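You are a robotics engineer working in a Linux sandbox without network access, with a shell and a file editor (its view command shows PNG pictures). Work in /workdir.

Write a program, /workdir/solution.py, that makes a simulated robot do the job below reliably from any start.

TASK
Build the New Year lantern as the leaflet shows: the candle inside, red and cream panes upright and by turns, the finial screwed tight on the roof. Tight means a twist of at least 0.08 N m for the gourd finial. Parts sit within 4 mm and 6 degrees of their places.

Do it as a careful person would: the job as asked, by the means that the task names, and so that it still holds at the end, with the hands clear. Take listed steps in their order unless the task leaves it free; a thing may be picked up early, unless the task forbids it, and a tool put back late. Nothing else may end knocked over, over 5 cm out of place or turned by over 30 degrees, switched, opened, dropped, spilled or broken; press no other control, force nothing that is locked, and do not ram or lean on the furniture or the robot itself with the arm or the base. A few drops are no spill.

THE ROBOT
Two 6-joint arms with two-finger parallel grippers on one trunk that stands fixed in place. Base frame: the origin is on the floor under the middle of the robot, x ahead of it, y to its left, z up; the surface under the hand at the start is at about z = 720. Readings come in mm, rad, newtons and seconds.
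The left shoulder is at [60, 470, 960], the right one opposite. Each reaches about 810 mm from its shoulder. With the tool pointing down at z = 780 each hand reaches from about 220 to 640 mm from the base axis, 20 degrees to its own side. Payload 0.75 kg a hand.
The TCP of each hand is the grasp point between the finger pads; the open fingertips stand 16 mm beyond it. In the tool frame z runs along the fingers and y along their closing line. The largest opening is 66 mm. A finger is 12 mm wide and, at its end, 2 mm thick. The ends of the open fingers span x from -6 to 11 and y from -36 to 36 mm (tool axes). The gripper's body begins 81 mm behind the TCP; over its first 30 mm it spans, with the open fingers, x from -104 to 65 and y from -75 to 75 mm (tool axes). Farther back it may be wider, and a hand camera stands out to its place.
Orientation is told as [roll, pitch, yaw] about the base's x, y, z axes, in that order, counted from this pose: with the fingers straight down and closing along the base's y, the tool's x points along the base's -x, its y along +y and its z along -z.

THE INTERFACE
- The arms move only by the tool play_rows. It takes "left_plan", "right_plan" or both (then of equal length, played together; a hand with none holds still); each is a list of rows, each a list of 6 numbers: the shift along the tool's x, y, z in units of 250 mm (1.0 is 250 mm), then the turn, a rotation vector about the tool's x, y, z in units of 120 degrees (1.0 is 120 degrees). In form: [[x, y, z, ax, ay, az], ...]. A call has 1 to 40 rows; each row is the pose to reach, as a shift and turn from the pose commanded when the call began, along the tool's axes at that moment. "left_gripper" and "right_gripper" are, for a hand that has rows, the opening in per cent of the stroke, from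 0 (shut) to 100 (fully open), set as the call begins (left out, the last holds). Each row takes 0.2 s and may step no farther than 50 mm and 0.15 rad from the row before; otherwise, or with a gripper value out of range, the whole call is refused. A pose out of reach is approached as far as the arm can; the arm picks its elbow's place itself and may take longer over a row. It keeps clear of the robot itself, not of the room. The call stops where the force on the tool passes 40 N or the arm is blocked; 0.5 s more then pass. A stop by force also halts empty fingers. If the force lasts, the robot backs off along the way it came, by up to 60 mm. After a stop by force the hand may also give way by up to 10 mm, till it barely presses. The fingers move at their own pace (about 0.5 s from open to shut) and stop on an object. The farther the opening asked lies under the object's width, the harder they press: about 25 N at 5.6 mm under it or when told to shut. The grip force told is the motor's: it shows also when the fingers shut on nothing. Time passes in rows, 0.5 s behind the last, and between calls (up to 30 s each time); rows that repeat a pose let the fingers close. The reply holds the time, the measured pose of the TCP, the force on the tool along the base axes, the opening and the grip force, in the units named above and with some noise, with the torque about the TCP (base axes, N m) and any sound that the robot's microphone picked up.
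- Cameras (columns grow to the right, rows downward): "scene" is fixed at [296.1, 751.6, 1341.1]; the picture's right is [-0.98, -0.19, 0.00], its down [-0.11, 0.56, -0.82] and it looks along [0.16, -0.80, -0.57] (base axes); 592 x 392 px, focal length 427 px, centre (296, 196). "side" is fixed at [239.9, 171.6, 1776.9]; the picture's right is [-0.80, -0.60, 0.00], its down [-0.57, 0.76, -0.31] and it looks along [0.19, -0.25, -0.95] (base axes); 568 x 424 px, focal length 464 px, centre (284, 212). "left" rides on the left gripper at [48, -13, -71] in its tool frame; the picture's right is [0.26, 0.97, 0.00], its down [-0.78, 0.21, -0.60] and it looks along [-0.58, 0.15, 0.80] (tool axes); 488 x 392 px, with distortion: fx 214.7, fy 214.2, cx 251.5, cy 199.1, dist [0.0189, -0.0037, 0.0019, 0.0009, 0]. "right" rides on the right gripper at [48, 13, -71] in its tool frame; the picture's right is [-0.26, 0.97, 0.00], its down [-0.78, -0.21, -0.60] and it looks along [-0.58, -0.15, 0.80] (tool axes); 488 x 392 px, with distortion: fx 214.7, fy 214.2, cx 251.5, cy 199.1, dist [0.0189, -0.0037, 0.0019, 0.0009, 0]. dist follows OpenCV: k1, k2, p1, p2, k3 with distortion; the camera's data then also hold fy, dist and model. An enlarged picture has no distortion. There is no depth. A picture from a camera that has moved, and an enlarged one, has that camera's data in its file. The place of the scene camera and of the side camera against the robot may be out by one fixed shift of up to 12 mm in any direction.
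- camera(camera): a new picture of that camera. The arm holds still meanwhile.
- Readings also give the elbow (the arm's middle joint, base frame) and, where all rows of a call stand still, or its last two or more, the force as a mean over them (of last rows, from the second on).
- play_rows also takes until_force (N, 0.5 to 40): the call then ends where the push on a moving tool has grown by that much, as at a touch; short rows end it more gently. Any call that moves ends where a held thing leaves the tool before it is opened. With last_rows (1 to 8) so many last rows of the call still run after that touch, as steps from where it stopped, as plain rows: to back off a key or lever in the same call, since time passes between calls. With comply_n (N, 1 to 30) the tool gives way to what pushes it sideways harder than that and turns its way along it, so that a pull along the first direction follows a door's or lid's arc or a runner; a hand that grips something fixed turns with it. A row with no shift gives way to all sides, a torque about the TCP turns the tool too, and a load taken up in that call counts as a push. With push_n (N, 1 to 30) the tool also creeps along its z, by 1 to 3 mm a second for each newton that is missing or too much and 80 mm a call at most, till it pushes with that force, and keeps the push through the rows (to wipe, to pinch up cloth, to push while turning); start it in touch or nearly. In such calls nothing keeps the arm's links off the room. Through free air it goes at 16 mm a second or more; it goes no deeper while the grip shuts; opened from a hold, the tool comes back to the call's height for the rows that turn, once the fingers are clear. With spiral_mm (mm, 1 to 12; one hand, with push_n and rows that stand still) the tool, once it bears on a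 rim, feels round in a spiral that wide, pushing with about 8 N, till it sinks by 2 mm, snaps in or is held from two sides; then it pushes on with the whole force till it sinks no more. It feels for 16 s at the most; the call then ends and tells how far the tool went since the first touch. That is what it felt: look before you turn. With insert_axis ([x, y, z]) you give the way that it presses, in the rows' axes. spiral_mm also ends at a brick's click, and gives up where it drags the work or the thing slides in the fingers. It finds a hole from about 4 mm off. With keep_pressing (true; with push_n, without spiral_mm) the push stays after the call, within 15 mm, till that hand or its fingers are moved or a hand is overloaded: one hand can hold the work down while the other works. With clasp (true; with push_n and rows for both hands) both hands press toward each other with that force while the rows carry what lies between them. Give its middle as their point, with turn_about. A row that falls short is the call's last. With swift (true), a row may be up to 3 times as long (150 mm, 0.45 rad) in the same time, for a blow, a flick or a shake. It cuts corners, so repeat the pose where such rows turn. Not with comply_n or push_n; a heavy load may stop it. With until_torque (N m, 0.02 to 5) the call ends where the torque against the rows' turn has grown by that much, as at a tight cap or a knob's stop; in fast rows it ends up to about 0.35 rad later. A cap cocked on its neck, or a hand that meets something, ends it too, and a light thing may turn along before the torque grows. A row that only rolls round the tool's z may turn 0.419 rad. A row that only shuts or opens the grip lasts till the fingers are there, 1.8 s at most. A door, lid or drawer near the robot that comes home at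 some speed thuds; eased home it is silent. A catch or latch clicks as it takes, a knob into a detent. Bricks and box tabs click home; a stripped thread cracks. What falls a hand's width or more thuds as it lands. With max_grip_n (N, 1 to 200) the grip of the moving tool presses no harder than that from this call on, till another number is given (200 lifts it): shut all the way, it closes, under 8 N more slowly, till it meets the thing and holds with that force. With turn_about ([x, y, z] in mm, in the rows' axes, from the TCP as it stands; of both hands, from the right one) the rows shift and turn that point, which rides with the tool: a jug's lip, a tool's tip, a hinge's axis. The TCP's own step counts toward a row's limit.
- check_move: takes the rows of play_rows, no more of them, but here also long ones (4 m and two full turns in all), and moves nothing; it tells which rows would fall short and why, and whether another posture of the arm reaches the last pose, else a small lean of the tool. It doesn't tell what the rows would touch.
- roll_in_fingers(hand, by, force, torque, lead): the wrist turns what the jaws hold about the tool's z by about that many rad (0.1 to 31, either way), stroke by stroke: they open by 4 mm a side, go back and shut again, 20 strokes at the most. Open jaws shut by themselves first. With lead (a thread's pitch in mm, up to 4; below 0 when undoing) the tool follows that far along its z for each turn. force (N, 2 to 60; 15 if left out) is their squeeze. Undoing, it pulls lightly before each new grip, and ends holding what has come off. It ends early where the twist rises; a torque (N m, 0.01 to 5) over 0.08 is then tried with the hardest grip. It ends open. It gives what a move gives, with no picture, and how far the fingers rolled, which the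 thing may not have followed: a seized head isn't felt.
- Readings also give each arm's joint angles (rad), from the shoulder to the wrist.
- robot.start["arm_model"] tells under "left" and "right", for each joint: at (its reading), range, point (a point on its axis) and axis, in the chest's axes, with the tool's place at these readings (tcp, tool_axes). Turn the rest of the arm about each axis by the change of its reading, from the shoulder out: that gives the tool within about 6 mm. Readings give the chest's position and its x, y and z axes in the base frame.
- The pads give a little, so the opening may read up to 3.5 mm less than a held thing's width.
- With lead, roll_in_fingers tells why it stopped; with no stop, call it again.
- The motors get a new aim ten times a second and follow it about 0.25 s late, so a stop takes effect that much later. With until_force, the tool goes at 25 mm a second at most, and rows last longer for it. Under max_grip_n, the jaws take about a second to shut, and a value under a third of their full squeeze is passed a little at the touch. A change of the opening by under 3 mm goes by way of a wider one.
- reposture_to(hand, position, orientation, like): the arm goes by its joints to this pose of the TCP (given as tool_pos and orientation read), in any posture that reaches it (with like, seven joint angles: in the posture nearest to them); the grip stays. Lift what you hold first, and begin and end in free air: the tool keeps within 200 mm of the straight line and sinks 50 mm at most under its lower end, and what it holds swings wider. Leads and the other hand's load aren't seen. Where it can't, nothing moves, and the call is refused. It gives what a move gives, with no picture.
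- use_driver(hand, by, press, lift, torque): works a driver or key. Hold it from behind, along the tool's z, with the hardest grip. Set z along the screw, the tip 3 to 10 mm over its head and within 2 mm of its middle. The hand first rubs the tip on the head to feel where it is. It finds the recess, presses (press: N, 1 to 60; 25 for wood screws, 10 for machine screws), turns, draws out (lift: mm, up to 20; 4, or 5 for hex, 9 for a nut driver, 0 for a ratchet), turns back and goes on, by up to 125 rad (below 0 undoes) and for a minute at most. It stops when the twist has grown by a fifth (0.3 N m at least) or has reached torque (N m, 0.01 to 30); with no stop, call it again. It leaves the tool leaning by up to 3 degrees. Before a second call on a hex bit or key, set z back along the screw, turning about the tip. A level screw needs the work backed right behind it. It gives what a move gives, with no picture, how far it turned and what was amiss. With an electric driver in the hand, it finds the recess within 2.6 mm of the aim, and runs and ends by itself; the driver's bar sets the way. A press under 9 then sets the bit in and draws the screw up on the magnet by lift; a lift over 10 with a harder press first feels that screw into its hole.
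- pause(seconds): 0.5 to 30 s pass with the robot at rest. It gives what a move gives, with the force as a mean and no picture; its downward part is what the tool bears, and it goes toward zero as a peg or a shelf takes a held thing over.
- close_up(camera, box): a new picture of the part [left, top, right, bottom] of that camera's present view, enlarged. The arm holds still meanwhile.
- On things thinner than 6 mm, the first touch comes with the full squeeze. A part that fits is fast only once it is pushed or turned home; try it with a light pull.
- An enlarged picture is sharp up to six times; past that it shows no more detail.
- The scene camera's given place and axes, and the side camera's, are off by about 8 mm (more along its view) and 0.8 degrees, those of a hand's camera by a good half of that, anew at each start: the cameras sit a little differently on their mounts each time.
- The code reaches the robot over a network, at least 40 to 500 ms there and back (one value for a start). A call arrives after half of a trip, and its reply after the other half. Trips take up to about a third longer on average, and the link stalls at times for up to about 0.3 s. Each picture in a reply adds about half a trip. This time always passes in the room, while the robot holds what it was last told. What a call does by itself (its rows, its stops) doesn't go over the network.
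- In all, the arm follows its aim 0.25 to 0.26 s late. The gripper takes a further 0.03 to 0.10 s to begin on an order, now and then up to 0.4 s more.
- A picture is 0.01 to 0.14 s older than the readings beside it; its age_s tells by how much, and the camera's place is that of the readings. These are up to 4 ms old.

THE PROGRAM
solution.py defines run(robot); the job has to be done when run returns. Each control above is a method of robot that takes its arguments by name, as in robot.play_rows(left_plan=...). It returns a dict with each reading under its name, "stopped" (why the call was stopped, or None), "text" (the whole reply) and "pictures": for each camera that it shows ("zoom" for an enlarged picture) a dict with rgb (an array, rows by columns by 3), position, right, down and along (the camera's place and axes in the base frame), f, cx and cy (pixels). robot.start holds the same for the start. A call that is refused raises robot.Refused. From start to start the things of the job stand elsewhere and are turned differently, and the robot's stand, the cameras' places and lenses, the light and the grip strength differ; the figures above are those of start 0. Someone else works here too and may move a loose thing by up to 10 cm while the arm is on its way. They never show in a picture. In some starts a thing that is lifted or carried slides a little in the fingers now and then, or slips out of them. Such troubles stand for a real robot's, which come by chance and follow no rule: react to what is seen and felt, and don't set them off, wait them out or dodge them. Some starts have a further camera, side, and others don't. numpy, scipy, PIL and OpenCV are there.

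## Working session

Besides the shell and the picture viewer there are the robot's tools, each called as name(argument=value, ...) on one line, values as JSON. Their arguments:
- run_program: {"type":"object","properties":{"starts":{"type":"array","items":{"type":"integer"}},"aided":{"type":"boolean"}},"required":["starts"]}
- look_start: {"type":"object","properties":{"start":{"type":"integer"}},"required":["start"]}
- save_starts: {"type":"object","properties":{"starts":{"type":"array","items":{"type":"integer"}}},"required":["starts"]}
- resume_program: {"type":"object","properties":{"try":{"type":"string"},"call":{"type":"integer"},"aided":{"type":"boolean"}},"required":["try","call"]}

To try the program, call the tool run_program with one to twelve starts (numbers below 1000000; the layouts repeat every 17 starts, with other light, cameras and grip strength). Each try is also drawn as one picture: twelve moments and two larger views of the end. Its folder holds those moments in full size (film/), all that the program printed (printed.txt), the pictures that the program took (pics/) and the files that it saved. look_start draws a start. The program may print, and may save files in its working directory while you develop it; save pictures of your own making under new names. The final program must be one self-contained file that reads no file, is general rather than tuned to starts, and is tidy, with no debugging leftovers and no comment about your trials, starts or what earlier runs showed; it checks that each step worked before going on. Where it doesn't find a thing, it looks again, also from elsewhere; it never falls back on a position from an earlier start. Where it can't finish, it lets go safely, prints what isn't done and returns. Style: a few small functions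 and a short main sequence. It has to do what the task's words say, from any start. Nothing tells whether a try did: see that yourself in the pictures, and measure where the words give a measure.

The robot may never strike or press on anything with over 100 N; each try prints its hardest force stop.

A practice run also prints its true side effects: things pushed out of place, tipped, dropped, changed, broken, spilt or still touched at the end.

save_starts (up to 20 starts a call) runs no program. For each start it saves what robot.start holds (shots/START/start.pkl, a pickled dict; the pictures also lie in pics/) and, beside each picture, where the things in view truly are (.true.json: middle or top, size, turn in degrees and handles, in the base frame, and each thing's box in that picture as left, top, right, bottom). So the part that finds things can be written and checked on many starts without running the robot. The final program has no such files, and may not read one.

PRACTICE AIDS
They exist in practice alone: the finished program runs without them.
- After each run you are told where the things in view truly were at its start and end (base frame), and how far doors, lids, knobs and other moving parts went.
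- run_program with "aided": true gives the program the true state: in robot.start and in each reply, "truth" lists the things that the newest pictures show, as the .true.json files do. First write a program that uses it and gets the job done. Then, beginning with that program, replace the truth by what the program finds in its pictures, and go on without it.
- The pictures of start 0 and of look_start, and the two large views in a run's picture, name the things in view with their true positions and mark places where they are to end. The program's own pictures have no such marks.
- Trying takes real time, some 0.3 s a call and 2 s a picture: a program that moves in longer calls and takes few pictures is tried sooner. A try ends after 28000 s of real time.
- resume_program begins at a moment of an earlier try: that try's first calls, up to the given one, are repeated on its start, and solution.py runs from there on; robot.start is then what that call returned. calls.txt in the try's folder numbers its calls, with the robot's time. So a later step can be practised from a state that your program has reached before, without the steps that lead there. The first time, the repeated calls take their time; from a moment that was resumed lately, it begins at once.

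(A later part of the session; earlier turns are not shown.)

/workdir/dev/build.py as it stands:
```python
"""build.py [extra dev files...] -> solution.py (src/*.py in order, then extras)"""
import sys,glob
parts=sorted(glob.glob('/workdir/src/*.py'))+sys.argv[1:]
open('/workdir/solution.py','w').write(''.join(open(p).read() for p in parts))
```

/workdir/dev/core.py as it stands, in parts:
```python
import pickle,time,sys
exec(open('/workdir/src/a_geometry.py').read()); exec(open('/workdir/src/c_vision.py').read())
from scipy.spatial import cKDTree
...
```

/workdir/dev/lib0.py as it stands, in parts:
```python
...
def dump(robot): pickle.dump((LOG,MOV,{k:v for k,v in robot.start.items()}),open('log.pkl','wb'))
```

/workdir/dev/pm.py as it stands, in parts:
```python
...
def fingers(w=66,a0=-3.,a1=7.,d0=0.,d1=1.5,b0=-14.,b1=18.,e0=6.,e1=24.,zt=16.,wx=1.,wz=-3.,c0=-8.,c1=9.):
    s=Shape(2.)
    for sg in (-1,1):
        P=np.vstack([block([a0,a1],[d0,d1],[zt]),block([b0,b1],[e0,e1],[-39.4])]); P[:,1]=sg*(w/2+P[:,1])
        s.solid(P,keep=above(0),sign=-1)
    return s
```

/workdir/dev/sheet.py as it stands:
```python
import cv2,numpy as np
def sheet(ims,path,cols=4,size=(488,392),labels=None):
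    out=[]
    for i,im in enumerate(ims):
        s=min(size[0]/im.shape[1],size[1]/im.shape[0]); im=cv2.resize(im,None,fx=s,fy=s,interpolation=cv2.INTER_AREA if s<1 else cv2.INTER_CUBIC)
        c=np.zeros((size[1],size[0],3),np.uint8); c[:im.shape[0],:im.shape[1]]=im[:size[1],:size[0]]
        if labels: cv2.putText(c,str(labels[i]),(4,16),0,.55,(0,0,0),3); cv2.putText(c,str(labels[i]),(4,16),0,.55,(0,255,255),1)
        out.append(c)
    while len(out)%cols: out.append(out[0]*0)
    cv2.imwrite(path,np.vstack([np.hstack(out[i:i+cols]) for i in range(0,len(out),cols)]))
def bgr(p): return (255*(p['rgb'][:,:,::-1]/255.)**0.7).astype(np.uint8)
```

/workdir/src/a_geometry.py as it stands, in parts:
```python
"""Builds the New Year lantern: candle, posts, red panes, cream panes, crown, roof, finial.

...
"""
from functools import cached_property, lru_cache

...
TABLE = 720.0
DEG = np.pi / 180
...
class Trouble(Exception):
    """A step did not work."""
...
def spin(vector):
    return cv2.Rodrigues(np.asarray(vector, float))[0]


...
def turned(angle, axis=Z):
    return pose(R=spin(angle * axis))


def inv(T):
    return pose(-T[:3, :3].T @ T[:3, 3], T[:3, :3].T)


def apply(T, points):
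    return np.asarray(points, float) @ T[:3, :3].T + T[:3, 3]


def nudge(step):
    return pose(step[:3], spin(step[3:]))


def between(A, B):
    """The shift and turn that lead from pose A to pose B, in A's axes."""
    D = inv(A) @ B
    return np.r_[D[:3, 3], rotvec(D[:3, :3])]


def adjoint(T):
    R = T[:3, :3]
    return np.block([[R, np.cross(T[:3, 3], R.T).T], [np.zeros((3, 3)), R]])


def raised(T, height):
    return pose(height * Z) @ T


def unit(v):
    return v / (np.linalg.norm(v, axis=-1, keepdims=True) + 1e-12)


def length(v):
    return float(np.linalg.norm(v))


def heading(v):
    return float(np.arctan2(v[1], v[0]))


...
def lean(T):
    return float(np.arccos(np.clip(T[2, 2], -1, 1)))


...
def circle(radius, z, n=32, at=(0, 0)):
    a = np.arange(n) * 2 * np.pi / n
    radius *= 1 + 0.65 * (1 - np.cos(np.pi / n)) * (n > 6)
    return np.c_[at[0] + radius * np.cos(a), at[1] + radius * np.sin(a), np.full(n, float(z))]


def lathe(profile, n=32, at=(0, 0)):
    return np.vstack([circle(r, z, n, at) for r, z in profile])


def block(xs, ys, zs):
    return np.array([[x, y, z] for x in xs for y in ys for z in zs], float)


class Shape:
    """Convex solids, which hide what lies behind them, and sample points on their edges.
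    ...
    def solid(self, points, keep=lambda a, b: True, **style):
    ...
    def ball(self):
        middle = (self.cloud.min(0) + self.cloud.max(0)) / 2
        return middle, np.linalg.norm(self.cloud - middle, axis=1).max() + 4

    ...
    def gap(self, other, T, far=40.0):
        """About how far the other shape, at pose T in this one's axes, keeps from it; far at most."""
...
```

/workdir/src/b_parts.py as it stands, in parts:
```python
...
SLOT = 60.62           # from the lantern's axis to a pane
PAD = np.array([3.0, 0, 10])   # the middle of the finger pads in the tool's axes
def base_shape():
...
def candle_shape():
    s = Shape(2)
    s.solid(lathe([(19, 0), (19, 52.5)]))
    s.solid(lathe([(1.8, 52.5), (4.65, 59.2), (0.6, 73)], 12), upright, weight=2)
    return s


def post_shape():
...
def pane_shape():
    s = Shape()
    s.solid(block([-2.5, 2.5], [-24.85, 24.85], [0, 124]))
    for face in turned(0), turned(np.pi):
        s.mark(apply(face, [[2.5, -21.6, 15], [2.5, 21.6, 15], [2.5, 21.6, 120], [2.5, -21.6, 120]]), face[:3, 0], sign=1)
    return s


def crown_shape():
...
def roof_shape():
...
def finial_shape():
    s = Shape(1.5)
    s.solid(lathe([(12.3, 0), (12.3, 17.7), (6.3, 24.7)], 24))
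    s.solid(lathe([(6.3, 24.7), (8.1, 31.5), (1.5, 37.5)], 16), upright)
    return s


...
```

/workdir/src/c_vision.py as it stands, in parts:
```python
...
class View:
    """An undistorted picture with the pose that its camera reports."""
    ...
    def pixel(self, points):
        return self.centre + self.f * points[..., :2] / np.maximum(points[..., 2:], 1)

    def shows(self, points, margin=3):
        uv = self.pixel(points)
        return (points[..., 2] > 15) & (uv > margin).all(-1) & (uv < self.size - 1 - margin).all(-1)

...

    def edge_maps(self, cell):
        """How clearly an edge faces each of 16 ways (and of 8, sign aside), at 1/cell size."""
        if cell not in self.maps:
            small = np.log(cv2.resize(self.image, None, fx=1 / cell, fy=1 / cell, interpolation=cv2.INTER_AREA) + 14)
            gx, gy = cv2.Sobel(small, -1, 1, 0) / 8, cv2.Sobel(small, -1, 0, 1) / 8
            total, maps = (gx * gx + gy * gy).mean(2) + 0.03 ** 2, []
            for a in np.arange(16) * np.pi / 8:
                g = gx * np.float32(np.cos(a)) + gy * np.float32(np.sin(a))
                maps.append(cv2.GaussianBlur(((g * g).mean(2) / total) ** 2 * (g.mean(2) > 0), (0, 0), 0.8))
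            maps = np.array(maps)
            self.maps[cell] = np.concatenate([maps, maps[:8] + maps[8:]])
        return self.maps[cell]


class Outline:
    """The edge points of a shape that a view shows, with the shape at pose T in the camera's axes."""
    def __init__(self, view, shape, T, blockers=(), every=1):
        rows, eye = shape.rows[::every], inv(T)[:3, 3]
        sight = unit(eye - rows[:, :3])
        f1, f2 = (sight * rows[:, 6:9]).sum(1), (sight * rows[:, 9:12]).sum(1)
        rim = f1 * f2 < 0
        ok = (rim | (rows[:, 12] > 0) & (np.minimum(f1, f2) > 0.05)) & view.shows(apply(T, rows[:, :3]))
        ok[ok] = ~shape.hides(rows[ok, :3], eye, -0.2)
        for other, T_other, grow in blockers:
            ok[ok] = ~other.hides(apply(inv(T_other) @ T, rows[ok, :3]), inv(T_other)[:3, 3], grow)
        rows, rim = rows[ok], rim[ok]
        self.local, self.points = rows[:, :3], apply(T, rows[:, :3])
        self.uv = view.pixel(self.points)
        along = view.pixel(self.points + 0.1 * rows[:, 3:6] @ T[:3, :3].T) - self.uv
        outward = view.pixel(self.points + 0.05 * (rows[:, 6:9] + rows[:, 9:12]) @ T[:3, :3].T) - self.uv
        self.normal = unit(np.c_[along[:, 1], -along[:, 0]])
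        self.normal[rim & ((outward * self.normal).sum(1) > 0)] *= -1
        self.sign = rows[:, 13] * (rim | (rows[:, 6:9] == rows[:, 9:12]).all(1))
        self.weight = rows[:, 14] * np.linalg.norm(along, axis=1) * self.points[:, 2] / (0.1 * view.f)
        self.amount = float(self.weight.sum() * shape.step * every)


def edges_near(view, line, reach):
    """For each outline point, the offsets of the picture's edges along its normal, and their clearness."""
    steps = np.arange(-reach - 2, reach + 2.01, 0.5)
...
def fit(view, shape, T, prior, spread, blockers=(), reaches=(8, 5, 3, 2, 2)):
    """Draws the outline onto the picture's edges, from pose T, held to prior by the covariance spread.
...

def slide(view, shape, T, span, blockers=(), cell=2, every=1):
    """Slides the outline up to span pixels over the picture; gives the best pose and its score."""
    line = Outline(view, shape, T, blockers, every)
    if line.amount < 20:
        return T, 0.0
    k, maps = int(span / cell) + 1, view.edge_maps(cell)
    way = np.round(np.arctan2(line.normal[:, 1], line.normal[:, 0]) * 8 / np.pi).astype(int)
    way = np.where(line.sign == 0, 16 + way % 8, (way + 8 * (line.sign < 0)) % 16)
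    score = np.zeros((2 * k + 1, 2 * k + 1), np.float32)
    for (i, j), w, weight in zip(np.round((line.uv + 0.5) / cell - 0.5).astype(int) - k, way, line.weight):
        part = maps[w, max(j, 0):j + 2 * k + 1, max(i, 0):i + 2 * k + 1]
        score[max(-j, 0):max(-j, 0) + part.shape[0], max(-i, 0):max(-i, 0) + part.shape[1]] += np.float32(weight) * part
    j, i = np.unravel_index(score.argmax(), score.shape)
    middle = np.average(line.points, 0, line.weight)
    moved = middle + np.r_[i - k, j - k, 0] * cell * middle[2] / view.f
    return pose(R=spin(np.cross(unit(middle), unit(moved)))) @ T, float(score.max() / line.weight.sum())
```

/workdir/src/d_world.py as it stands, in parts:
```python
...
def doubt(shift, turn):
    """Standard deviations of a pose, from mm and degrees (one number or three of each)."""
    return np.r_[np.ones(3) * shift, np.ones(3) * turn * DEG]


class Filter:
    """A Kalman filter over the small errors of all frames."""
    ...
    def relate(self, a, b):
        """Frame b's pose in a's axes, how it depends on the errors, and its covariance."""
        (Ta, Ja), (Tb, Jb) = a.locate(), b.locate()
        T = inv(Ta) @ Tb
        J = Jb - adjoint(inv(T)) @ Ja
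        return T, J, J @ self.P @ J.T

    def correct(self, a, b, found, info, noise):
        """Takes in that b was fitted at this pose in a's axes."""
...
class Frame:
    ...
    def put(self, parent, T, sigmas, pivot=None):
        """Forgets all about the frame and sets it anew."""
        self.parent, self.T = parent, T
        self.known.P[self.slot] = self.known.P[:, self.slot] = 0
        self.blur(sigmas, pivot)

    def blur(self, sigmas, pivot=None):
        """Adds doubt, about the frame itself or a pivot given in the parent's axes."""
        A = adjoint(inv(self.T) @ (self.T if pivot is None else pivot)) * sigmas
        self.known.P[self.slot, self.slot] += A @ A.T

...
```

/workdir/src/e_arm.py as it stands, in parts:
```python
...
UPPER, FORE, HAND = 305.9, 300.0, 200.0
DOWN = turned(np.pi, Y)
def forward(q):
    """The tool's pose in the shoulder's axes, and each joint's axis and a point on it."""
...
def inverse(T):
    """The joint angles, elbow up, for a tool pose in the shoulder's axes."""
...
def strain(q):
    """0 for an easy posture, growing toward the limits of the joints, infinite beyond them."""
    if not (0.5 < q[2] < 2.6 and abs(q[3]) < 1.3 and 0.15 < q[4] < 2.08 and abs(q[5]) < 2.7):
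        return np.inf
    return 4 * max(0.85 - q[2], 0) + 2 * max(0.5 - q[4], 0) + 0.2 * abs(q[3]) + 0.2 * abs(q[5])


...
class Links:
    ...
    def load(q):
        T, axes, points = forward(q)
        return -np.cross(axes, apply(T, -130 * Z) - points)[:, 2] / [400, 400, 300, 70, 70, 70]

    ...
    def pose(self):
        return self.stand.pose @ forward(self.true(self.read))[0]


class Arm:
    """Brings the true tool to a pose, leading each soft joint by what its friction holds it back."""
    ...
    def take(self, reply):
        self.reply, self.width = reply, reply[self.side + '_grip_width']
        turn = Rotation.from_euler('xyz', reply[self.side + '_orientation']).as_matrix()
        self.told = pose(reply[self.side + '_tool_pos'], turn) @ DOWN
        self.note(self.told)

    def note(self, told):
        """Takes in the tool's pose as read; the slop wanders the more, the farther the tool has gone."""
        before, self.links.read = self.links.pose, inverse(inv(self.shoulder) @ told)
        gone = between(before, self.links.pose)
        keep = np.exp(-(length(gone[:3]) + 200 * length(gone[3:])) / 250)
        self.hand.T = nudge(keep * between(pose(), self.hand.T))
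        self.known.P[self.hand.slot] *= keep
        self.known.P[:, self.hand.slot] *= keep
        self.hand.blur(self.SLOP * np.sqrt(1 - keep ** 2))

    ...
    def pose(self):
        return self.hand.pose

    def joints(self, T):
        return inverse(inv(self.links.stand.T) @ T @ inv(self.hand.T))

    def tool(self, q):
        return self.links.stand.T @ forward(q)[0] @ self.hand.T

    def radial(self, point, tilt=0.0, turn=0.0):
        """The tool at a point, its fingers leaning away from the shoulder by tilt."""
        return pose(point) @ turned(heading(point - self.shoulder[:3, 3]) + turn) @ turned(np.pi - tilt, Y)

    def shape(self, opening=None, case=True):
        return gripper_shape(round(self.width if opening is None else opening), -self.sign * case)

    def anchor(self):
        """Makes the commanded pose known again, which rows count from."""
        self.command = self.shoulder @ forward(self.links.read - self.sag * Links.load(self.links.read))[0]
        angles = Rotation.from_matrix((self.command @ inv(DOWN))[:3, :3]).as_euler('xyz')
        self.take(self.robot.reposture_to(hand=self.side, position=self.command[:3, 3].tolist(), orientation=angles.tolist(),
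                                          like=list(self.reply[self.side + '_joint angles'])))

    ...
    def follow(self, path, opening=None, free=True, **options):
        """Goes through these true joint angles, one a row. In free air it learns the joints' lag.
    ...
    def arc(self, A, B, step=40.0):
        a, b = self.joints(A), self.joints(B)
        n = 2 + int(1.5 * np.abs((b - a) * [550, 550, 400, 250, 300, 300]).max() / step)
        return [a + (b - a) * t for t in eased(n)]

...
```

```bash
cd /workdir; python3 - <<'E'
import re
p='src/c_vision.py'; s=open(p).read()
s=s[:s.index('def slide(')]
s=s.replace('''            maps = np.array(maps)
''','''            maps = np.array(maps)
            maps[:, [0, -1]] = maps[:, :, [0, -1]] = 0
''')
s=s.replace('''    def edge_maps(self, cell):''','''    def tint(self, name, points):
        """From 0 to 1, how well the picture has the colour red, gold or pale at these points."""
        if name not in self.maps:
            r, g, b = np.log(self.image + 14).transpose(2, 0, 1)
            red, gold = r - g - 0.5 * (g - b), g - b - 0.5 * (r - g)
            self.maps['red'], self.maps['gold'] = np.clip((red - 0.1) / 0.2, 0, 1), np.clip((gold - 0.45) / 0.25, 0, 1)
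            self.maps['pale'] = (1 - self.maps['red']) * (1 - self.maps['gold']) * (g > np.median(g) - 0.5)
        i, j = np.moveaxis(np.clip(np.round(self.pixel(points)), 0, self.size - 1).astype(int), -1, 0)
        return self.maps[name][j, i] * self.shows(points)

    def edge_maps(self, cell):''')
s=s.replace('''        self.amount = float(self.weight.sum() * shape.step * every)
''','''        self.amount = float(self.weight.sum() * shape.step * every)

    def moved(self, steps):
        return self.local + steps[:, None, :3] + np.cross(steps[:, None, 3:], self.local)
''')
s+='''def sweep(view, line, T, steps, cell):
    """The share of the outline that lies on edges, at pose T moved by each of these steps."""
    maps = view.edge_maps(cell)
    way = np.round(np.arctan2(line.normal[:, 1], line.normal[:, 0]) * 8 / np.pi).astype(int)
    way = np.where(line.sign == 0, 16 + way % 8, (way + 8 * (line.sign < 0)) % 16)
    uv = (view.pixel(apply(T, line.moved(steps))) + 0.5) / cell
    uv = np.clip(uv, 0, np.array(maps.shape[:0:-1]) - 1).astype(int)
    return maps[way, uv[..., 1], uv[..., 0]] @ line.weight / line.weight.sum()


SCATTER = np.random.default_rng(0).normal(size=(2000, 6)) * np.linspace(0, 1, 2000)[:, None] ** 0.25 * 1.5


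def track(view, shape, T, spread, blockers):
    """Fits a shape that is expected at pose T; the greater the doubt, the wider it first looks round."""
    line = Outline(view, shape, T, blockers, 1 + len(shape.rows) // 400)
    if line.amount < 20:
        return T, 0.0, np.zeros((6, 6))
    steps = SCATTER @ np.linalg.cholesky(spread).T
    stray = ((view.pixel(apply(T, line.moved(steps[::20]))) - line.uv) * line.normal).sum(2).std(0).max()
    if stray < 4:
        return fit(view, shape, T, T, spread, blockers)
    cell, fits = int(np.clip(stray / 5, 2, 8)), []
    scores = sweep(view, line, T, steps, cell) * (1 - 0.006 * (SCATTER ** 2).sum(1))
    for step in steps[np.argsort(-scores)[:4]]:
        fits.append(fit(view, shape, T @ nudge(step), T, spread, blockers, (3 * cell + 4, 2 * cell + 3, 6, 4, 3, 2, 2)))
        if fits[-1][1] > 0.65:
            break
    return max(fits, key=lambda found: found[1])
'''
open(p,'w').write(s)
p='src/e_arm.py'; s=open(p).read()
s=s.replace('''        self.told = pose(reply[self.side + '_tool_pos'], turn) @ DOWN
        self.note(self.told)
''','''        self.note(pose(reply[self.side + '_tool_pos'], turn) @ DOWN)
''').replace('''        before, self.links.read = self.links.pose, inverse(inv(self.shoulder) @ told)
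''','''        before, self.told = self.links.pose, told
        self.links.read = inverse(inv(self.shoulder) @ told)
''')
s+='''
    def picture(self, box=(0, 0, 488, 392)):
        view = View(self.robot.close_up(camera=self.side, box=[int(v) for v in box])['pictures']['zoom'], self.camera)
        self.note(view.told @ inv(self.mount))
        return view
'''
open(p,'w').write(s)
p='src/a_geometry.py'; s=open(p).read()
s=s.replace("from functools import","from collections import namedtuple\nfrom functools import")
open(p,'w').write(s)
E
cat > src/f_look.py <<'E'


# ---------------------------------------------------------------- the things of the job

def grasp(point, tilt, yaw=0.0):
    """The tool's pose in a thing's axes, with the pads at this point; angles in degrees."""
    return pose(point) @ turned(yaw * DEG) @ turned(np.pi - tilt * DEG, Y) @ pose(-PAD)


# turns: how many turns about its axis look alike; skin: points that show its tint; floor: how high over
# the table it waits; askew: by how many degrees it may lean there; rack: what hides its foot there.
Kind = namedtuple('Kind', 'name shape turns tint skin floor askew rack width opening grasps')
ROUND = 24
RACK = solid_shape(block([-10, 10], [-28, 28], [-5, 17]))
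BASE = Kind('base', base_shape(), 6, 'red', circle(38, 19, 12), 0, 0.2, None, 13.8, 28,
            [grasp((5, y, 30), tilt) for y in (-SLOT, SLOT) for tilt in (25, 35)])
CANDLE = Kind('candle', candle_shape(), ROUND, 'pale', lathe([(10, 25), (10, 45)], 4), 5, 0.4, None, 38, 58,
              [grasp((0, 0, 40), tilt) for tilt in (20, 30)])
POST = Kind('post', post_shape(), ROUND, 'red', block([0], [0], range(40, 130, 15)), 6, 1.5, RACK, 11, 25,
            [grasp((0, 0, 113), tilt) for tilt in (25, 30)])
RED = Kind('red pane', pane_shape(), 2, 'red', block([0], [-17, 17], [75, 90, 105]), 5, 2.5, RACK, 5, 22,
           [grasp((0, 0, 106), tilt, 90) for tilt in (0, 12, -12, 25, -25)])
CREAM = RED._replace(name='cream pane', tint='pale')
CROWN = Kind('crown', crown_shape(), 6, 'red', circle(63, 9, 12), 13, 4, None, 11.8, 28,
             [grasp((4, y, 10), tilt) for y in (-SLOT, SLOT) for tilt in (22, 30)])
ROOF = Kind('roof', roof_shape(), 6, 'red', circle(40, 28, 12), 5, 1, None, 23.4, 40,
            [grasp((0, 0, 63), tilt, yaw) for tilt in (5, 15, 22) for yaw in (0, 20, 40)])
FINIAL = Kind('finial', finial_shape(), ROUND, 'gold', lathe([(5, 6), (5, 16)], 4), 3, 0.5, None, 24.6, 42,
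              [grasp((0, 0, 11), tilt) for tilt in (30, 38, 45)])


class Thing(Frame):
    def __init__(self, known, kind):
        super().__init__(known, None, pose(), doubt(0, 0))
        self.kind, self.shape, self.found, self.rack = kind, kind.shape, False, None

    def expect(self, T, shift, turn):
        """Sets it standing about there."""
        askew = self.kind.askew
        self.put(None, T, doubt([shift, shift, 1.0 if self.kind is BASE else 3.0], [askew, askew, turn]))

    def alike(self):
        return [turned(k * 2 * np.pi / self.kind.turns) for k in range(self.kind.turns)]


def model_noise(shape, T):
    """How far a fit may be off for the model's own errors: most along the line of sight."""
    middle, size = shape.ball
    sight = inv(T)[:3, 3] - middle
    A = adjoint(pose(-middle)).T.T
    A = adjoint(pose(middle)) * doubt(0.12, 8 / size)
    depth = np.r_[sight * 0.22 / size, 0, 0, 0]
    return A @ A.T + np.outer(depth, depth)


class Scene:
    """The arms and the things, and what the hand cameras tell of them."""
    GOOD = 0.45

    def __init__(self, robot):
        self.robot, self.known = robot, Filter()
        self.left, self.right = self.arms = [Arm(robot, self.known, side) for side in ('left', 'right')]
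        kinds = [BASE, CANDLE] + 6 * [POST] + 3 * [RED] + 3 * [CREAM] + [CROWN, ROOF, FINIAL]
        self.things = [Thing(self.known, kind) for kind in kinds]

    def all(self, *kinds):
        return [thing for thing in self.things if thing.kind in kinds]

    def other(self, arm):
        return self.right if arm is self.left else self.left

    def blockers(self, arm, thing=None):
        """What may hide a thing from this arm's camera, in the camera's axes."""
        eye, other = inv(arm.camera.pose), self.other(arm)
        bodies = [(arm.shape(case=False), arm.pose, 0.8), (other.shape(), other.pose, 2.0)]
        bodies += [(t.shape, t.pose, -0.3 if thing in (t.parent, t) or t is getattr(thing, 'parent', None) else 0.5)
                   for t in self.things if t.found and t is not thing]
        bodies += [(thing.rack, thing.pose, 0.0)] if thing and thing.rack else []
        return [(shape, eye @ T, grow) for shape, T, grow in bodies]

    def zoom(self, arm, thing):
        """An enlarged picture of where the thing is expected; None if that is out of view."""
        T, _, spread = self.known.relate(arm.camera, thing)
        points = apply(T, thing.shape.cloud)
        points = points[points[:, 2] > 20]
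        uv = [251, 199] + 216 * points[:, :2] / points[:, 2:]
        inside = ((uv > 0) & (uv < [488, 392])).all(1)
        if inside.sum() < 10:
            return None
        stray = np.sqrt(np.trace(spread[:3, :3]) + np.trace(spread[3:, 3:]) * thing.shape.ball[1] ** 2)
        low, high = uv[inside].min(0), uv[inside].max(0)
        margin = 6 + 1.5 * stray * 216 / np.median(points[:, 2])
        size = np.array([488, 392]) * np.clip(((high - low + 2 * margin) / [488, 392]).max(), 0.2, 1)
        corner = np.clip((low + high - size) / 2, 0, [488, 392] - size)
        return arm.picture(np.r_[corner, corner + size])

    def measure(self, arm, view, thing, least=GOOD):
        """Fits the thing in a picture and, if that fits well, learns from it. Gives the score."""
        T, _, spread = self.known.relate(arm.camera, thing)
        noise = model_noise(thing.shape, T)
        found, score, info = track(view, thing.shape, T, spread + noise, self.blockers(arm, thing))
        if score >= least:
            self.known.correct(arm.camera, thing, found, info, noise)
        return score

    def look(self, arm, thing):
        view = self.zoom(arm, thing)
        return view is not None and self.measure(arm, view, thing) >= self.GOOD

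    def look_at_fingers(self, arm):
        """Finds how the camera sits on the hand."""
        view, noise = arm.picture(), np.diag(doubt(0.2, 0.3) ** 2)
        T, _, spread = self.known.relate(arm.camera, arm.hand)
        found, score, info = track(view, arm.shape(case=False), T, spread + noise, ())
        if score >= self.GOOD:
            self.known.correct(arm.camera, arm.hand, found, info, noise)
        return score >= self.GOOD

    def guesses(self, arm, view, kind):
        """Poses on the table where the picture has a kind's tint and outline, the likeliest first."""
        eye, blockers, best = inv(arm.camera.pose), self.blockers(arm), []
        grid = np.mgrid[170:850:2.5, -650:650:2.5, :1].reshape(3, -1).T + (TABLE + kind.floor) * Z
        grid = grid[view.shows(apply(eye, grid + kind.shape.ball[0])) & (apply(eye, grid)[:, 2] < 600)]
        grid = grid[view.tint(kind.tint, apply(eye, grid[:, None] + kind.skin)).mean(1) > 0.5]
        yaws = {ROUND: [0], 6: range(0, 60, 5), 2: [-8, 0, 8]}[kind.turns]
        patch = (grid[:, :2] // 35) @ [1000, 1]
        for spots in (grid[patch == p] for p in np.unique(patch)):
            scored = []
            for T in (pose(spots.mean(0)) @ turned(yaw * DEG) for yaw in yaws):
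                hiding = blockers + ([(kind.rack, eye @ T, 0.0)] if kind.rack else [])
                line = Outline(view, kind.shape, eye @ T, hiding, 1 + len(kind.shape.rows) // 300)
                if line.amount > kind.shape.ball[1] * 2:
                    steps = np.c_[apply(inv(T), spots), 0 * spots]
                    scores = sweep(view, line, eye @ T, steps, 2 if kind.shape.ball[1] > 85 else 1)
                    scored.append((scores.max(), T @ nudge(steps[scores.argmax()])))
            best += sorted(scored, key=lambda guess: -guess[0])[:1]
        return sorted(best, key=lambda guess: -guess[0])

    def confirm(self, arm, thing, T):
        """Looks closely whether the thing stands about there, and takes it in if so."""
        if any(t.found and t.shape.gap(thing.shape, inv(t.pose) @ T) < -2 for t in self.things):
            return False
        thing.rack = thing.kind.rack
        thing.put(arm.camera, inv(arm.camera.pose) @ T, doubt([3, 3, 2], [thing.kind.askew + 1] * 2 + [4]))
        view = self.zoom(arm, thing)
        if view is None:
            return False
        start, _, spread = self.known.relate(arm.camera, thing)
        start, score, _ = track(view, thing.shape, start, spread, self.blockers(arm, thing))
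        if score < self.GOOD or view.tint(thing.kind.tint, apply(start, thing.kind.skin)).mean() < 0.5:
            return False
        thing.expect(T, 40, 20 * (thing.kind.turns < ROUND))
        T, _, spread = self.known.relate(arm.camera, thing)
        noise = model_noise(thing.shape, start)
        found, score, info = fit(view, thing.shape, start, T, spread + noise, self.blockers(arm, thing))
        thing.found = score >= self.GOOD + 0.05
        if thing.found:
            self.known.correct(arm.camera, thing, found, info, noise)
        return thing.found

    def search(self, arm, kinds):
        """Looks for the missing things of these kinds from where the hand is."""
        view = arm.picture()
        for kind in kinds:
            missing, misses = [thing for thing in self.all(kind) if not thing.found], 0
            for score, T in self.guesses(arm, view, kind) if missing else ():
                if not missing or misses > 2 or score < 0.1:
                    break
                if self.confirm(arm, missing[0], T):
                    missing.pop(0)
                else:
                    misses += 1
E
cat >> src/b_parts.py <<'E'


def solid_shape(points):
    s = Shape()
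    s.solid(points, None)
    return s
E
cat > dev/t_search.py <<'E'
"""offline: search on stored wide pictures; zoom = upscaled crop"""
import sys,glob,pickle,time
sys.path.insert(0,'/workdir/dev')
for p in sorted(glob.glob('/workdir/src/[a-f]*.py')): exec(open(p).read())
from sheet import *
np.set_printoptions(precision=1,suppress=True,linewidth=200)
class Fake:
    def close_up(s,camera,box):
        p=dict(s.pic); k=488/(box[2]-box[0])
        M=np.array([[k,0,-box[0]*k+(k-1)/2],[0,k,-box[1]*k+(k-1)/2]]); p['rgb']=cv2.warpAffine(p['rgb'],M,(488,392),flags=cv2.INTER_CUBIC)
        p['f']*=k; p['cx']=(p['cx']-box[0])*k; p['cy']=(p['cy']-box[1])*k
        return {'pictures':{'zoom':p}}
run=sys.argv[1]; n=run.split('start')[1]
D,P=pickle.load(open(f'/workdir/runs/{run}/log.pkl','rb'))
r=Fake(); r.start=pickle.load(open(f'/workdir/shots/{n}/start.pkl','rb')); S=Scene(r)
truth={}
for p in P:
    for t in p['truth'] or []: truth[tuple(t['centre'])]=t
oc=Scene.confirm
def conf(s,arm,th,T):
    t0=time.time(); ok=oc(s,arm,th,T); print('    confirm',th.kind.name,T[:3,3],ok,th.pose[:3,3] if ok else '',round(time.time()-t0,2)); return ok
Scene.confirm=conf
og=Scene.guesses
def gs(s,arm,view,kind):
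    t0=time.time(); g=og(s,arm,view,kind); print('  guesses',kind.name,len(g),[round(float(x[0]),2) for x in g[:9]],round(time.time()-t0,1)); return g
Scene.guesses=gs
ims=[]
for a,o in (S.left,0),(S.right,4):
    r.pic=P[o+2]['pic']; print('fingers',S.look_at_fingers(a),between(a.mount,a.camera.T)*[1,1,1,57,57,57])
    for i,kinds in (2,[BASE]),(3,[BASE]),(0,[POST,CANDLE,FINIAL,CROWN] if o==0 else [RED,CREAM,ROOF]),(1,[CANDLE,CROWN,FINIAL] if o==0 else [ROOF,RED,CREAM]):
        r.pic=P[o+i]['pic']; v=a.picture(); print(a.side,i)
        for th in S.things:
            if th.found: print('  look',th.kind.name,S.look(a,th),end='')
        print()
        S.search(a,kinds)
        im=cv2.resize(bgr(r.pic),None,fx=2,fy=2,interpolation=cv2.INTER_CUBIC)
        for th in S.things:
            if th.found:
                for q in (Outline(v,th.shape,inv(a.camera.pose)@th.pose,S.blockers(a,th)).uv+.5)*2-.5: cv2.circle(im,(int(q[0]*16),int(q[1]*16)),9,(0,255,0),-1,cv2.LINE_AA,4)
        ims.append(im[:520])
sheet(ims,'/workdir/tmp/se.png',2,(976,520))
for th in S.things:
    c=apply(th.pose,th.shape.ball[0]); k=min(truth,key=lambda k:length(c-k))
    print(th.kind.name,th.found,th.pose[:3,3],truth[k]['name'],k)
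E
python3 dev/t_search.py 008_start7
```

```text
fingers True [ 1.2 -3.7  0.1  0.1 -0.1  0.1]
left 2

  guesses base 20 [0.57, 0.49, 0.44, 0.36, 0.36, 0.35, 0.33, 0.32, 0.31] 0.6
    confirm base [332.5  22.5 720. ] True [345.2   8.5 720.1] 0.13
left 3
  look base True
left 0
  look base True
  guesses post 34 [0.79, 0.76, 0.75, 0.74, 0.74, 0.7, 0.65, 0.64, 0.58] 0.3
    confirm post [457.5 215.  726. ] True [457.5 214.9 725.2] 0.06
    confirm post [457.5 295.  726. ] True [457.9 295.3 725.3] 0.06
    confirm post [455. 415. 726.] True [456.  415.6 726.4] 0.05
    confirm post [467.5 207.5 726. ] False  0.04
    confirm post [462.5 335.  726. ] True [456.1 335.5 726.6] 0.07
    confirm post [452.5 415.  726. ] False  0.0
    confirm post [455. 375. 726.] True [456.4 375.9 725.9] 0.14
    confirm post [452.5 375.  726. ] False  0.0
  guesses candle 271 [0.57, 0.56, 0.56, 0.49, 0.49, 0.48, 0.47, 0.46, 0.46] 0.5
    confirm candle [ 537.5 -335.   725. ] False  0.11
    confirm candle [ 525. -210.  725.] False  0.09
    confirm candle [ 527.5 -212.5  725. ] False  0.09
  guesses finial 1 [0.49] 0.1
    confirm finial [682.5 215.  723. ] True [685.6 212.4 721.7] 0.12
  guesses crown 17 [0.66, 0.51, 0.47, 0.47, 0.46, 0.44, 0.44, 0.44, 0.42] 0.7
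    confirm crown [335.  20. 733.] False  0.0
    confirm crown [670. 375. 733.] True [671.3 374.4 732.3] 0.33
left 1
  look base False  look post True  look post False  look post False  look post False  look post False  look crown True  look finial False
  guesses candle 219 [0.53, 0.36, 0.32, 0.3, 0.3, 0.28, 0.27, 0.27, 0.27] 0.5
    confirm candle [530.  222.5 725. ] False  0.12
    confirm candle [ 745.  -152.5  725. ] False  0.11
    confirm candle [ 735.  -137.5  725. ] False  0.11
fingers True [-0.3  0.6 -7.5 -0.  -0.1 -0.1]
right 2
  look base True  look post True  look post False  look post False  look post False  look post False  look crown False  look finial True
right 3
  look base False  look post True  look post True  look post True  look post True  look post True  look crown False  look finial True
right 0
  look base True  look post True  look post False  look post False  look post False  look post False  look crown False  look finial False
  guesses red pane 46 [0.65, 0.61, 0.6, 0.57, 0.54, 0.53, 0.52, 0.5, 0.48] 0.4
    confirm red pane [ 450. -315.  725.] True [ 455.9 -313.8  727.2] 0.14
    confirm red pane [ 447.5 -232.5  725. ] False  0.12
    confirm red pane [ 505.  -397.5  725. ] False  0.15
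    confirm red pane [ 455.  -312.5  725. ] False  0.08
  guesses cream pane 212 [0.7, 0.69, 0.65, 0.6, 0.51, 0.5, 0.49, 0.48, 0.48] 1.5
    confirm cream pane [ 450.  -397.5  725. ] True [ 453.4 -396.8  726.2] 0.16
    confirm cream pane [ 502.5 -315.   725. ] True [ 504.8 -314.3  725.8] 0.06
    confirm cream pane [ 502.5 -232.5  725. ] True [ 505.7 -232.2  726.6] 0.17
  guesses roof 53 [0.44, 0.4, 0.4, 0.38, 0.37, 0.37, 0.36, 0.35, 0.35] 1.8
    confirm roof [345.  -0. 725.] False  0.0
    confirm roof [ 642.5 -345.   725. ] False  0.19
    confirm roof [ 490. -325.  725.] False  0.0
right 1
  look base False  look post False  look post False  look post False  look post False  look post False  look red pane False  look cream pane False  look cream pane True  look cream pane True  look crown False  look finial False
  guesses roof 25 [0.53, 0.37, 0.27, 0.26, 0.25, 0.25, 0.24, 0.24, 0.24] 1.0
    confirm roof [ 647.5 -345.   725. ] True [ 647.7 -344.7  725.6] 0.28
  guesses red pane 20 [0.48, 0.35, 0.24, 0.24, 0.22, 0.21, 0.21, 0.2, 0.2] 0.3
    confirm red pane [ 502.5 -397.5  725. ] False  0.16
    confirm red pane [ 527.5 -357.5  725. ] False  0.12
    confirm red pane [ 522.5 -360.   725. ] False  0.12
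base True [348.1  10.5 719.5] lantern base (339.0, 9.0, 739.0)
candle False [ 733.3 -138.5  725.1] lantern roof (638.0, -346.0, 765.0)
post True [458.7 217.9 726.3] lantern post (450.0, 215.0, 798.0)
post True [458.7 298.  725.7] lantern post (450.0, 295.0, 798.0)
post True [457.5 418.6 725.2] lantern post (450.0, 415.0, 798.0)
post True [458.3 338.2 725.4] lantern post (450.0, 335.0, 798.0)
post True [458.1 378.7 724.7] lantern post (450.0, 375.0, 798.0)
post False [0. 0. 0.] lantern base (339.0, 9.0, 739.0)
red pane True [ 456.8 -313.3  726.8] red lantern pane (442.0, -315.0, 787.0)
red pane False [ 522.5 -360.   725. ] red lantern pane (495.0, -397.0, 787.0)
red pane False [0. 0. 0.] lantern base (339.0, 9.0, 739.0)
cream pane True [ 454.7 -396.5  725.9] cream lantern pane (442.0, -397.0, 787.0)
cream pane True [ 507.1 -314.1  727. ] cream lantern pane (495.0, -315.0, 787.0)
cream pane True [ 506.5 -232.1  727.1] cream lantern pane (495.0, -233.0, 787.0)
crown True [671.5 378.9 732.2] lantern crown (664.0, 374.0, 741.0)
roof True [ 647.7 -344.7  725.6] lantern roof (638.0, -346.0, 765.0)
finial True [681.6 218.9 725.3] lantern crown (664.0, 374.0, 741.0)
```

```bash
cd /workdir; python3 - <<'E'
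p='src/f_look.py'; s=open(p).read()
s=s.replace("    A = adjoint(pose(-middle)).T.T\n","")
s=s.replace('''        bodies += [(t.shape, t.pose, -0.3 if thing in (t.parent, t) or t is getattr(thing, 'parent', None) else 0.5)
                   for t in self.things if t.found and t is not thing]
''','''        bodies += [(t.shape, t.pose, 0.3) for t in self.things if t.found and t is not thing]
''')
open(p,'w').write(s)
E
cat > src/g_moves.py <<'E'


# ---------------------------------------------------------------- getting about

LIMB = solid_shape(lathe([(40, -20), (40, FORE)], 8))
TRUNK = solid_shape(block([40, 165], [-420, 420], [TABLE, 835]))


class Cell(Scene):
    """Moves the arms so that they keep clear of the things and of each other."""

    def bodies(self, arm, T, opening=None):
        q = arm.joints(T)
        forearm = arm.links.stand.T @ pose(forward(q)[2][2], spin(q[0] * Z) @ spin((q[1] + q[2]) * Y))
        return [(arm.shape(opening), T), (LIMB, forearm)]

    def clearance(self, arm, T, opening=None, ignore=None, loaded=False):
        other = self.other(arm)
        own = self.bodies(arm, T, opening) + ([(arm.held.shape, T @ arm.held.T)] if loaded and arm.held else [])
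        rest = [(t.shape, t.pose, 0) for t in self.things if t.found and t is not arm.held and t is not ignore]
        rest += [(shape, P, 15) for shape, P in self.bodies(other, other.pose) + [(TRUNK, pose())]]
        gap = min(shape.gap(obstacle, inv(S) @ P) - margin for shape, S in own for obstacle, P, margin in rest)
        if loaded:
            gap = min([gap] + [apply(S, shape.cloud)[:, 2].min() - TABLE - 20 for shape, S in own])
        return gap

    def choose(self, arm, poses, rise=0.0, opening=None, ignore=None, room=15.0, extra=None):
        """The cost and index of the easiest of these tool poses that keeps clear, also when raised."""
        costs = [max(strain(arm.joints(T)), strain(arm.joints(raised(T, rise)))) for T in poses]
        costs, best = np.array(costs) + (0 if extra is None else extra), (np.inf, None)
        for i in np.argsort(costs):
            if costs[i] >= best[0]:
                break
            gap = self.clearance(arm, poses[i], opening, ignore)
            cost = costs[i] + 1.5 * max(1 - gap / room, 0)
            if gap > room / 8 and cost < best[0]:
                best = cost, i
        return best

    def home(self, arm):
        return arm.radial(np.array([300, 380 * arm.sign, 1030.0]), 25 * DEG)

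    def routes(self, arm, A, B):
        top, home = max(A[2, 3], B[2, 3]), self.home(arm)
        yield arm.arc(A, B)
        for via in [], [home]:
            for rise in 0, 35, 70, 110, 160:
                vias = [raised(A, top + rise - A[2, 3])] + via + [raised(B, top + rise - B[2, 3])]
                for k in 0, -1:
                    while strain(arm.joints(vias[k])) == np.inf and vias[k][2, 3] > (A, B)[k][2, 3] + 10:
                        vias[k] = raised(vias[k], -10)
                legs = [arm.arc(a, b) for a, b in zip(vias, vias[1:])]
                yield arm.line(A, vias[0]) + sum(legs, []) + arm.line(vias[-1], B)

    def travel(self, arm, B, opening=None):
        """Takes the first route to B that has room, or the roomiest."""
        A, best = arm.pose, (-np.inf, None)
        wide = max(arm.width, opening or 0)
        wanted = min(14, *(self.clearance(arm, T, wide, loaded=True) - 3 for T in (A, B)))
        for path in self.routes(arm, A, B):
            gap, last = np.inf, A
            for T in (arm.tool(q) for q in path):
                gone = between(last, T)
                if gap > best[0] and length(gone[:3]) + 150 * length(gone[3:]) > 15:
                    gap, last = min(gap, self.clearance(arm, T, wide, loaded=True)), T
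            best = max(best, (gap, path), key=lambda route: route[0])
            if gap >= wanted:
                break
        if best[0] < min(wanted, 2):
            raise Trouble('no free way for the %s arm' % arm.side)
        stopped = arm.follow(best[1], opening)
        if arm.held:
            self.loosen(arm, 0.4)
        if stopped:
            arm.anchor()
            raise Trouble('the %s arm was stopped on its way' % arm.side)

    def loosen(self, arm, amount):
        """Allows for a held thing having slid in the fingers."""
        arm.held.blur(amount * doubt([1.0, 0.2, 1.0], [0.5, 2.0, 1.0]), pose(PAD))

    def vantage(self, arm, point, distance, tilt=30, turn=0):
        """The tool's pose that shows a point just beyond the fingertips; angles in degrees."""
        T = arm.radial(point, tilt * DEG, turn * DEG)
        return T @ pose(-apply(arm.camera.T, distance * unit(np.array([0, -0.45, 1]))))

    def view(self, arm, point, distance, tilt=30, turn=0, room=30.0):
        """Goes to look at a point, as nearly as it can from this distance and direction."""
        ways = [(d, t, a) for d in (0, 30, 60, 100) for t in (0, -12, 12, 24) for a in (0, -20, 20, -40, 40)]
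        poses = [self.vantage(arm, point, distance + d, tilt + t, turn + a) for d, t, a in ways]
        _, i = self.choose(arm, poses, 0, 66, room=room, extra=np.abs(ways) @ [0.006, 0.015, 0.01])
        if i is None:
            raise Trouble('no place to look from')
        self.travel(arm, poses[i], None if arm.held else 66)
E
cat > dev/hooks.py <<'E'


# ================================================================ DEV HOOKS
import pickle, time, os, sys
np.set_printoptions(precision=2, suppress=True, linewidth=200)
_LOG = open('log.txt', 'w'); _N = [0, 0]; _TRUTH = {}; _CLOCK = [0]
def log(*a):
    print('[%d %.0f]' % (_N[0], _CLOCK[0]), *a, file=_LOG, flush=True)
def six(e): return '%s %s' % (e[:3].round(1), (e[3:] / DEG).round(1))
class Spy:
    def __init__(s, r): s.r = r; s.start = r.start; s.Refused = r.Refused
    def __getattr__(s, k):
        if k in ('r',) or k.startswith('__'): raise AttributeError(k)
        f = getattr(s.r, k)
        def g(**kw):
            out = f(**kw); _N[0] += 1; _CLOCK[0] = out.get('clock', _CLOCK[0])
            if out.get('truth'): _TRUTH['last'] = out['truth']
            if out.get('stopped'): log('STOPPED', k, out['stopped'])
            if k not in ('close_up', 'camera'):
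                t = out['text']
                for line in t.split('\n'):
                    if line and not line.startswith(('clock', 'left_', 'right_', 'chest', 'truth')): log('   text:', line[:300])
            return out
        return g
def bgr(v): return (255 * (np.clip(v.image[:, :, ::-1], 0, 255) / 255.) ** 0.7).astype(np.uint8)
os.makedirs('ov', exist_ok=True)
_track, _last = track, {}
def track(view, shape, T, spread, blockers):
    out = _track(view, shape, T, spread, blockers)
    _last.update(view=view, shape=shape, T=T, spread=spread, blockers=blockers, out=out)
    return out
def overlay(tag):
    v, out = _last['view'], _last['out']; im = bgr(v)
    line = Outline(v, _last['shape'], out[0], _last['blockers'])
    for q in line.uv: cv2.circle(im, (int(q[0] * 16), int(q[1] * 16)), 10, (0, 255, 0), -1, cv2.LINE_AA, 4)
    cv2.putText(im, '%d %s %.2f' % (_N[0], tag, out[1]), (4, 385), 0, .55, (0, 0, 0), 3); cv2.putText(im, '%d %s %.2f' % (_N[0], tag, out[1]), (4, 385), 0, .55, (0, 255, 255), 1)
    _N[1] += 1; cv2.imwrite('ov/%04d_%d.jpg' % (_N[0], _N[1]), im, [1, 88])
    with open('fits.pkl', 'ab') as f:
        pickle.dump(dict(n=_N[0], tag=tag, T=_last['T'], spread=_last['spread'], out=out, bl=[(getattr(b[0], 'tag', None), b[1], b[2]) for b in _last['blockers']]), f)
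    return line.amount
_gs = gripper_shape
def gripper_shape(o, c=0):
    s = _gs(o, c); s.tag = ('grip', o, c); return s
for _k in BASE, CANDLE, POST, RED, CROWN, ROOF, FINIAL: _k.shape.tag = _k.name
RACK.tag = 'rack'
def wrapm(cls, name):
    def deco(f):
        old = getattr(cls, name)
        setattr(cls, name, lambda *a, **k: f(old, *a, **k))
    return deco
def nm(s, t): return '%s%d' % (t.kind.name, s.things.index(t))
@wrapm(Scene, 'measure')
def _(old, s, arm, view, thing, *a, **k):
    sc = old(s, arm, view, thing, *a, **k); am = overlay(arm.side[0] + ' ' + nm(s, thing))
    log('    measure', arm.side[0], nm(s, thing), 'score %.2f amount %d f %d' % (sc, am, view.f), 'moved', six(between(_last['T'], _last['out'][0])), 'sd', six(np.sqrt(np.diag(_last['spread']))))
    return sc
@wrapm(Scene, 'look_at_fingers')
def _(old, s, arm):
    ok = old(s, arm); overlay('fingers'); log('fingers', arm.side, '%.2f' % _last['out'][1], six(between(arm.mount, arm.camera.T))); return ok
@wrapm(Scene, 'confirm')
def _(old, s, arm, thing, T):
    n = _N[0]; ok = old(s, arm, thing, T)
    if _N[0] > n: overlay('confirm %s %s' % (thing.kind.name, ok)); log('  confirm', thing.kind.name, T[:3, 3], ok, '%.2f' % _last['out'][1], thing.pose[:3, 3] if ok else '')
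    return ok
@wrapm(Scene, 'guesses')
def _(old, s, arm, view, kind):
    g = old(s, arm, view, kind); log(' guesses', arm.side, kind.name, len(g), np.array([x[0] for x in g[:8]])); return g
@wrapm(Cell, 'travel')
def _(old, s, arm, B, *a, **k):
    t = time.process_time(); old(s, arm, B, *a, **k); log('  travel', arm.side[0], B[:3, 3].round(), 'err', six(between(B, arm.pose)), 'q', arm.links.read, 'cpu %.1f' % (time.process_time() - t))
def truth(*names):
    for t in _TRUTH.get('last', []):
        if not names or any(n in t['name'] for n in names): log('      TRUE', t['name'], t['centre'], 'yaw', t['yaw'], 'tilt', t['tilt'], t['foot_top_z'])
def report(s):
    for t in s.things:
        if t.found: log('   thing', nm(s, t), apply(t.pose, [0, 0, t.shape.ball[0][2]]).round(1), 'foot %.1f yaw %.1f lean %.1f' % (t.pose[2, 3], heading(t.pose[:, 0]) / DEG, lean(t.pose) / DEG))
        else: log('   MISSING', nm(s, t))
E
cat > dev/x_survey.py <<'E'

def run(robot):
    robot = Spy(robot); cell = Cell(robot); L, R = cell.arms; base = cell.things[0]
    for arm in cell.arms:
        arm.anchor(); cell.look_at_fingers(arm)
    for arm in R, L: cell.travel(arm, cell.home(arm))
    for arm in R, L:
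        cell.travel(arm, arm.radial(np.array([300, 160 * arm.sign, 1000.]), 22 * DEG))
        if not base.found: cell.search(arm, [BASE])
        else: cell.look(arm, base)
        for d, tilt, turn in (330, 45, -25), (300, 20, 30), (280, 30, 0):
            cell.view(arm, base.pose[:3, 3], d, tilt, turn); cell.look(arm, base)
        truth('base'); log(base.pose[:3, 3], arm.links.errors * 1e3)
        for p, kinds in (((470, 315, 760), [POST, CANDLE]), ((620, 330, 730), [CANDLE, CROWN, FINIAL]), ((660, 170, 730), [FINIAL, CANDLE])) if arm is L else (((470, -315, 780), [RED, CREAM]), ((560, -330, 750), [ROOF, RED, CREAM])):
            cell.view(arm, np.array(p, float), 340, 25); cell.search(arm, kinds)
        cell.travel(arm, cell.home(arm))
    report(cell)
E
python3 dev/build.py dev/hooks.py dev/x_survey.py
```

```text
(no output)
```

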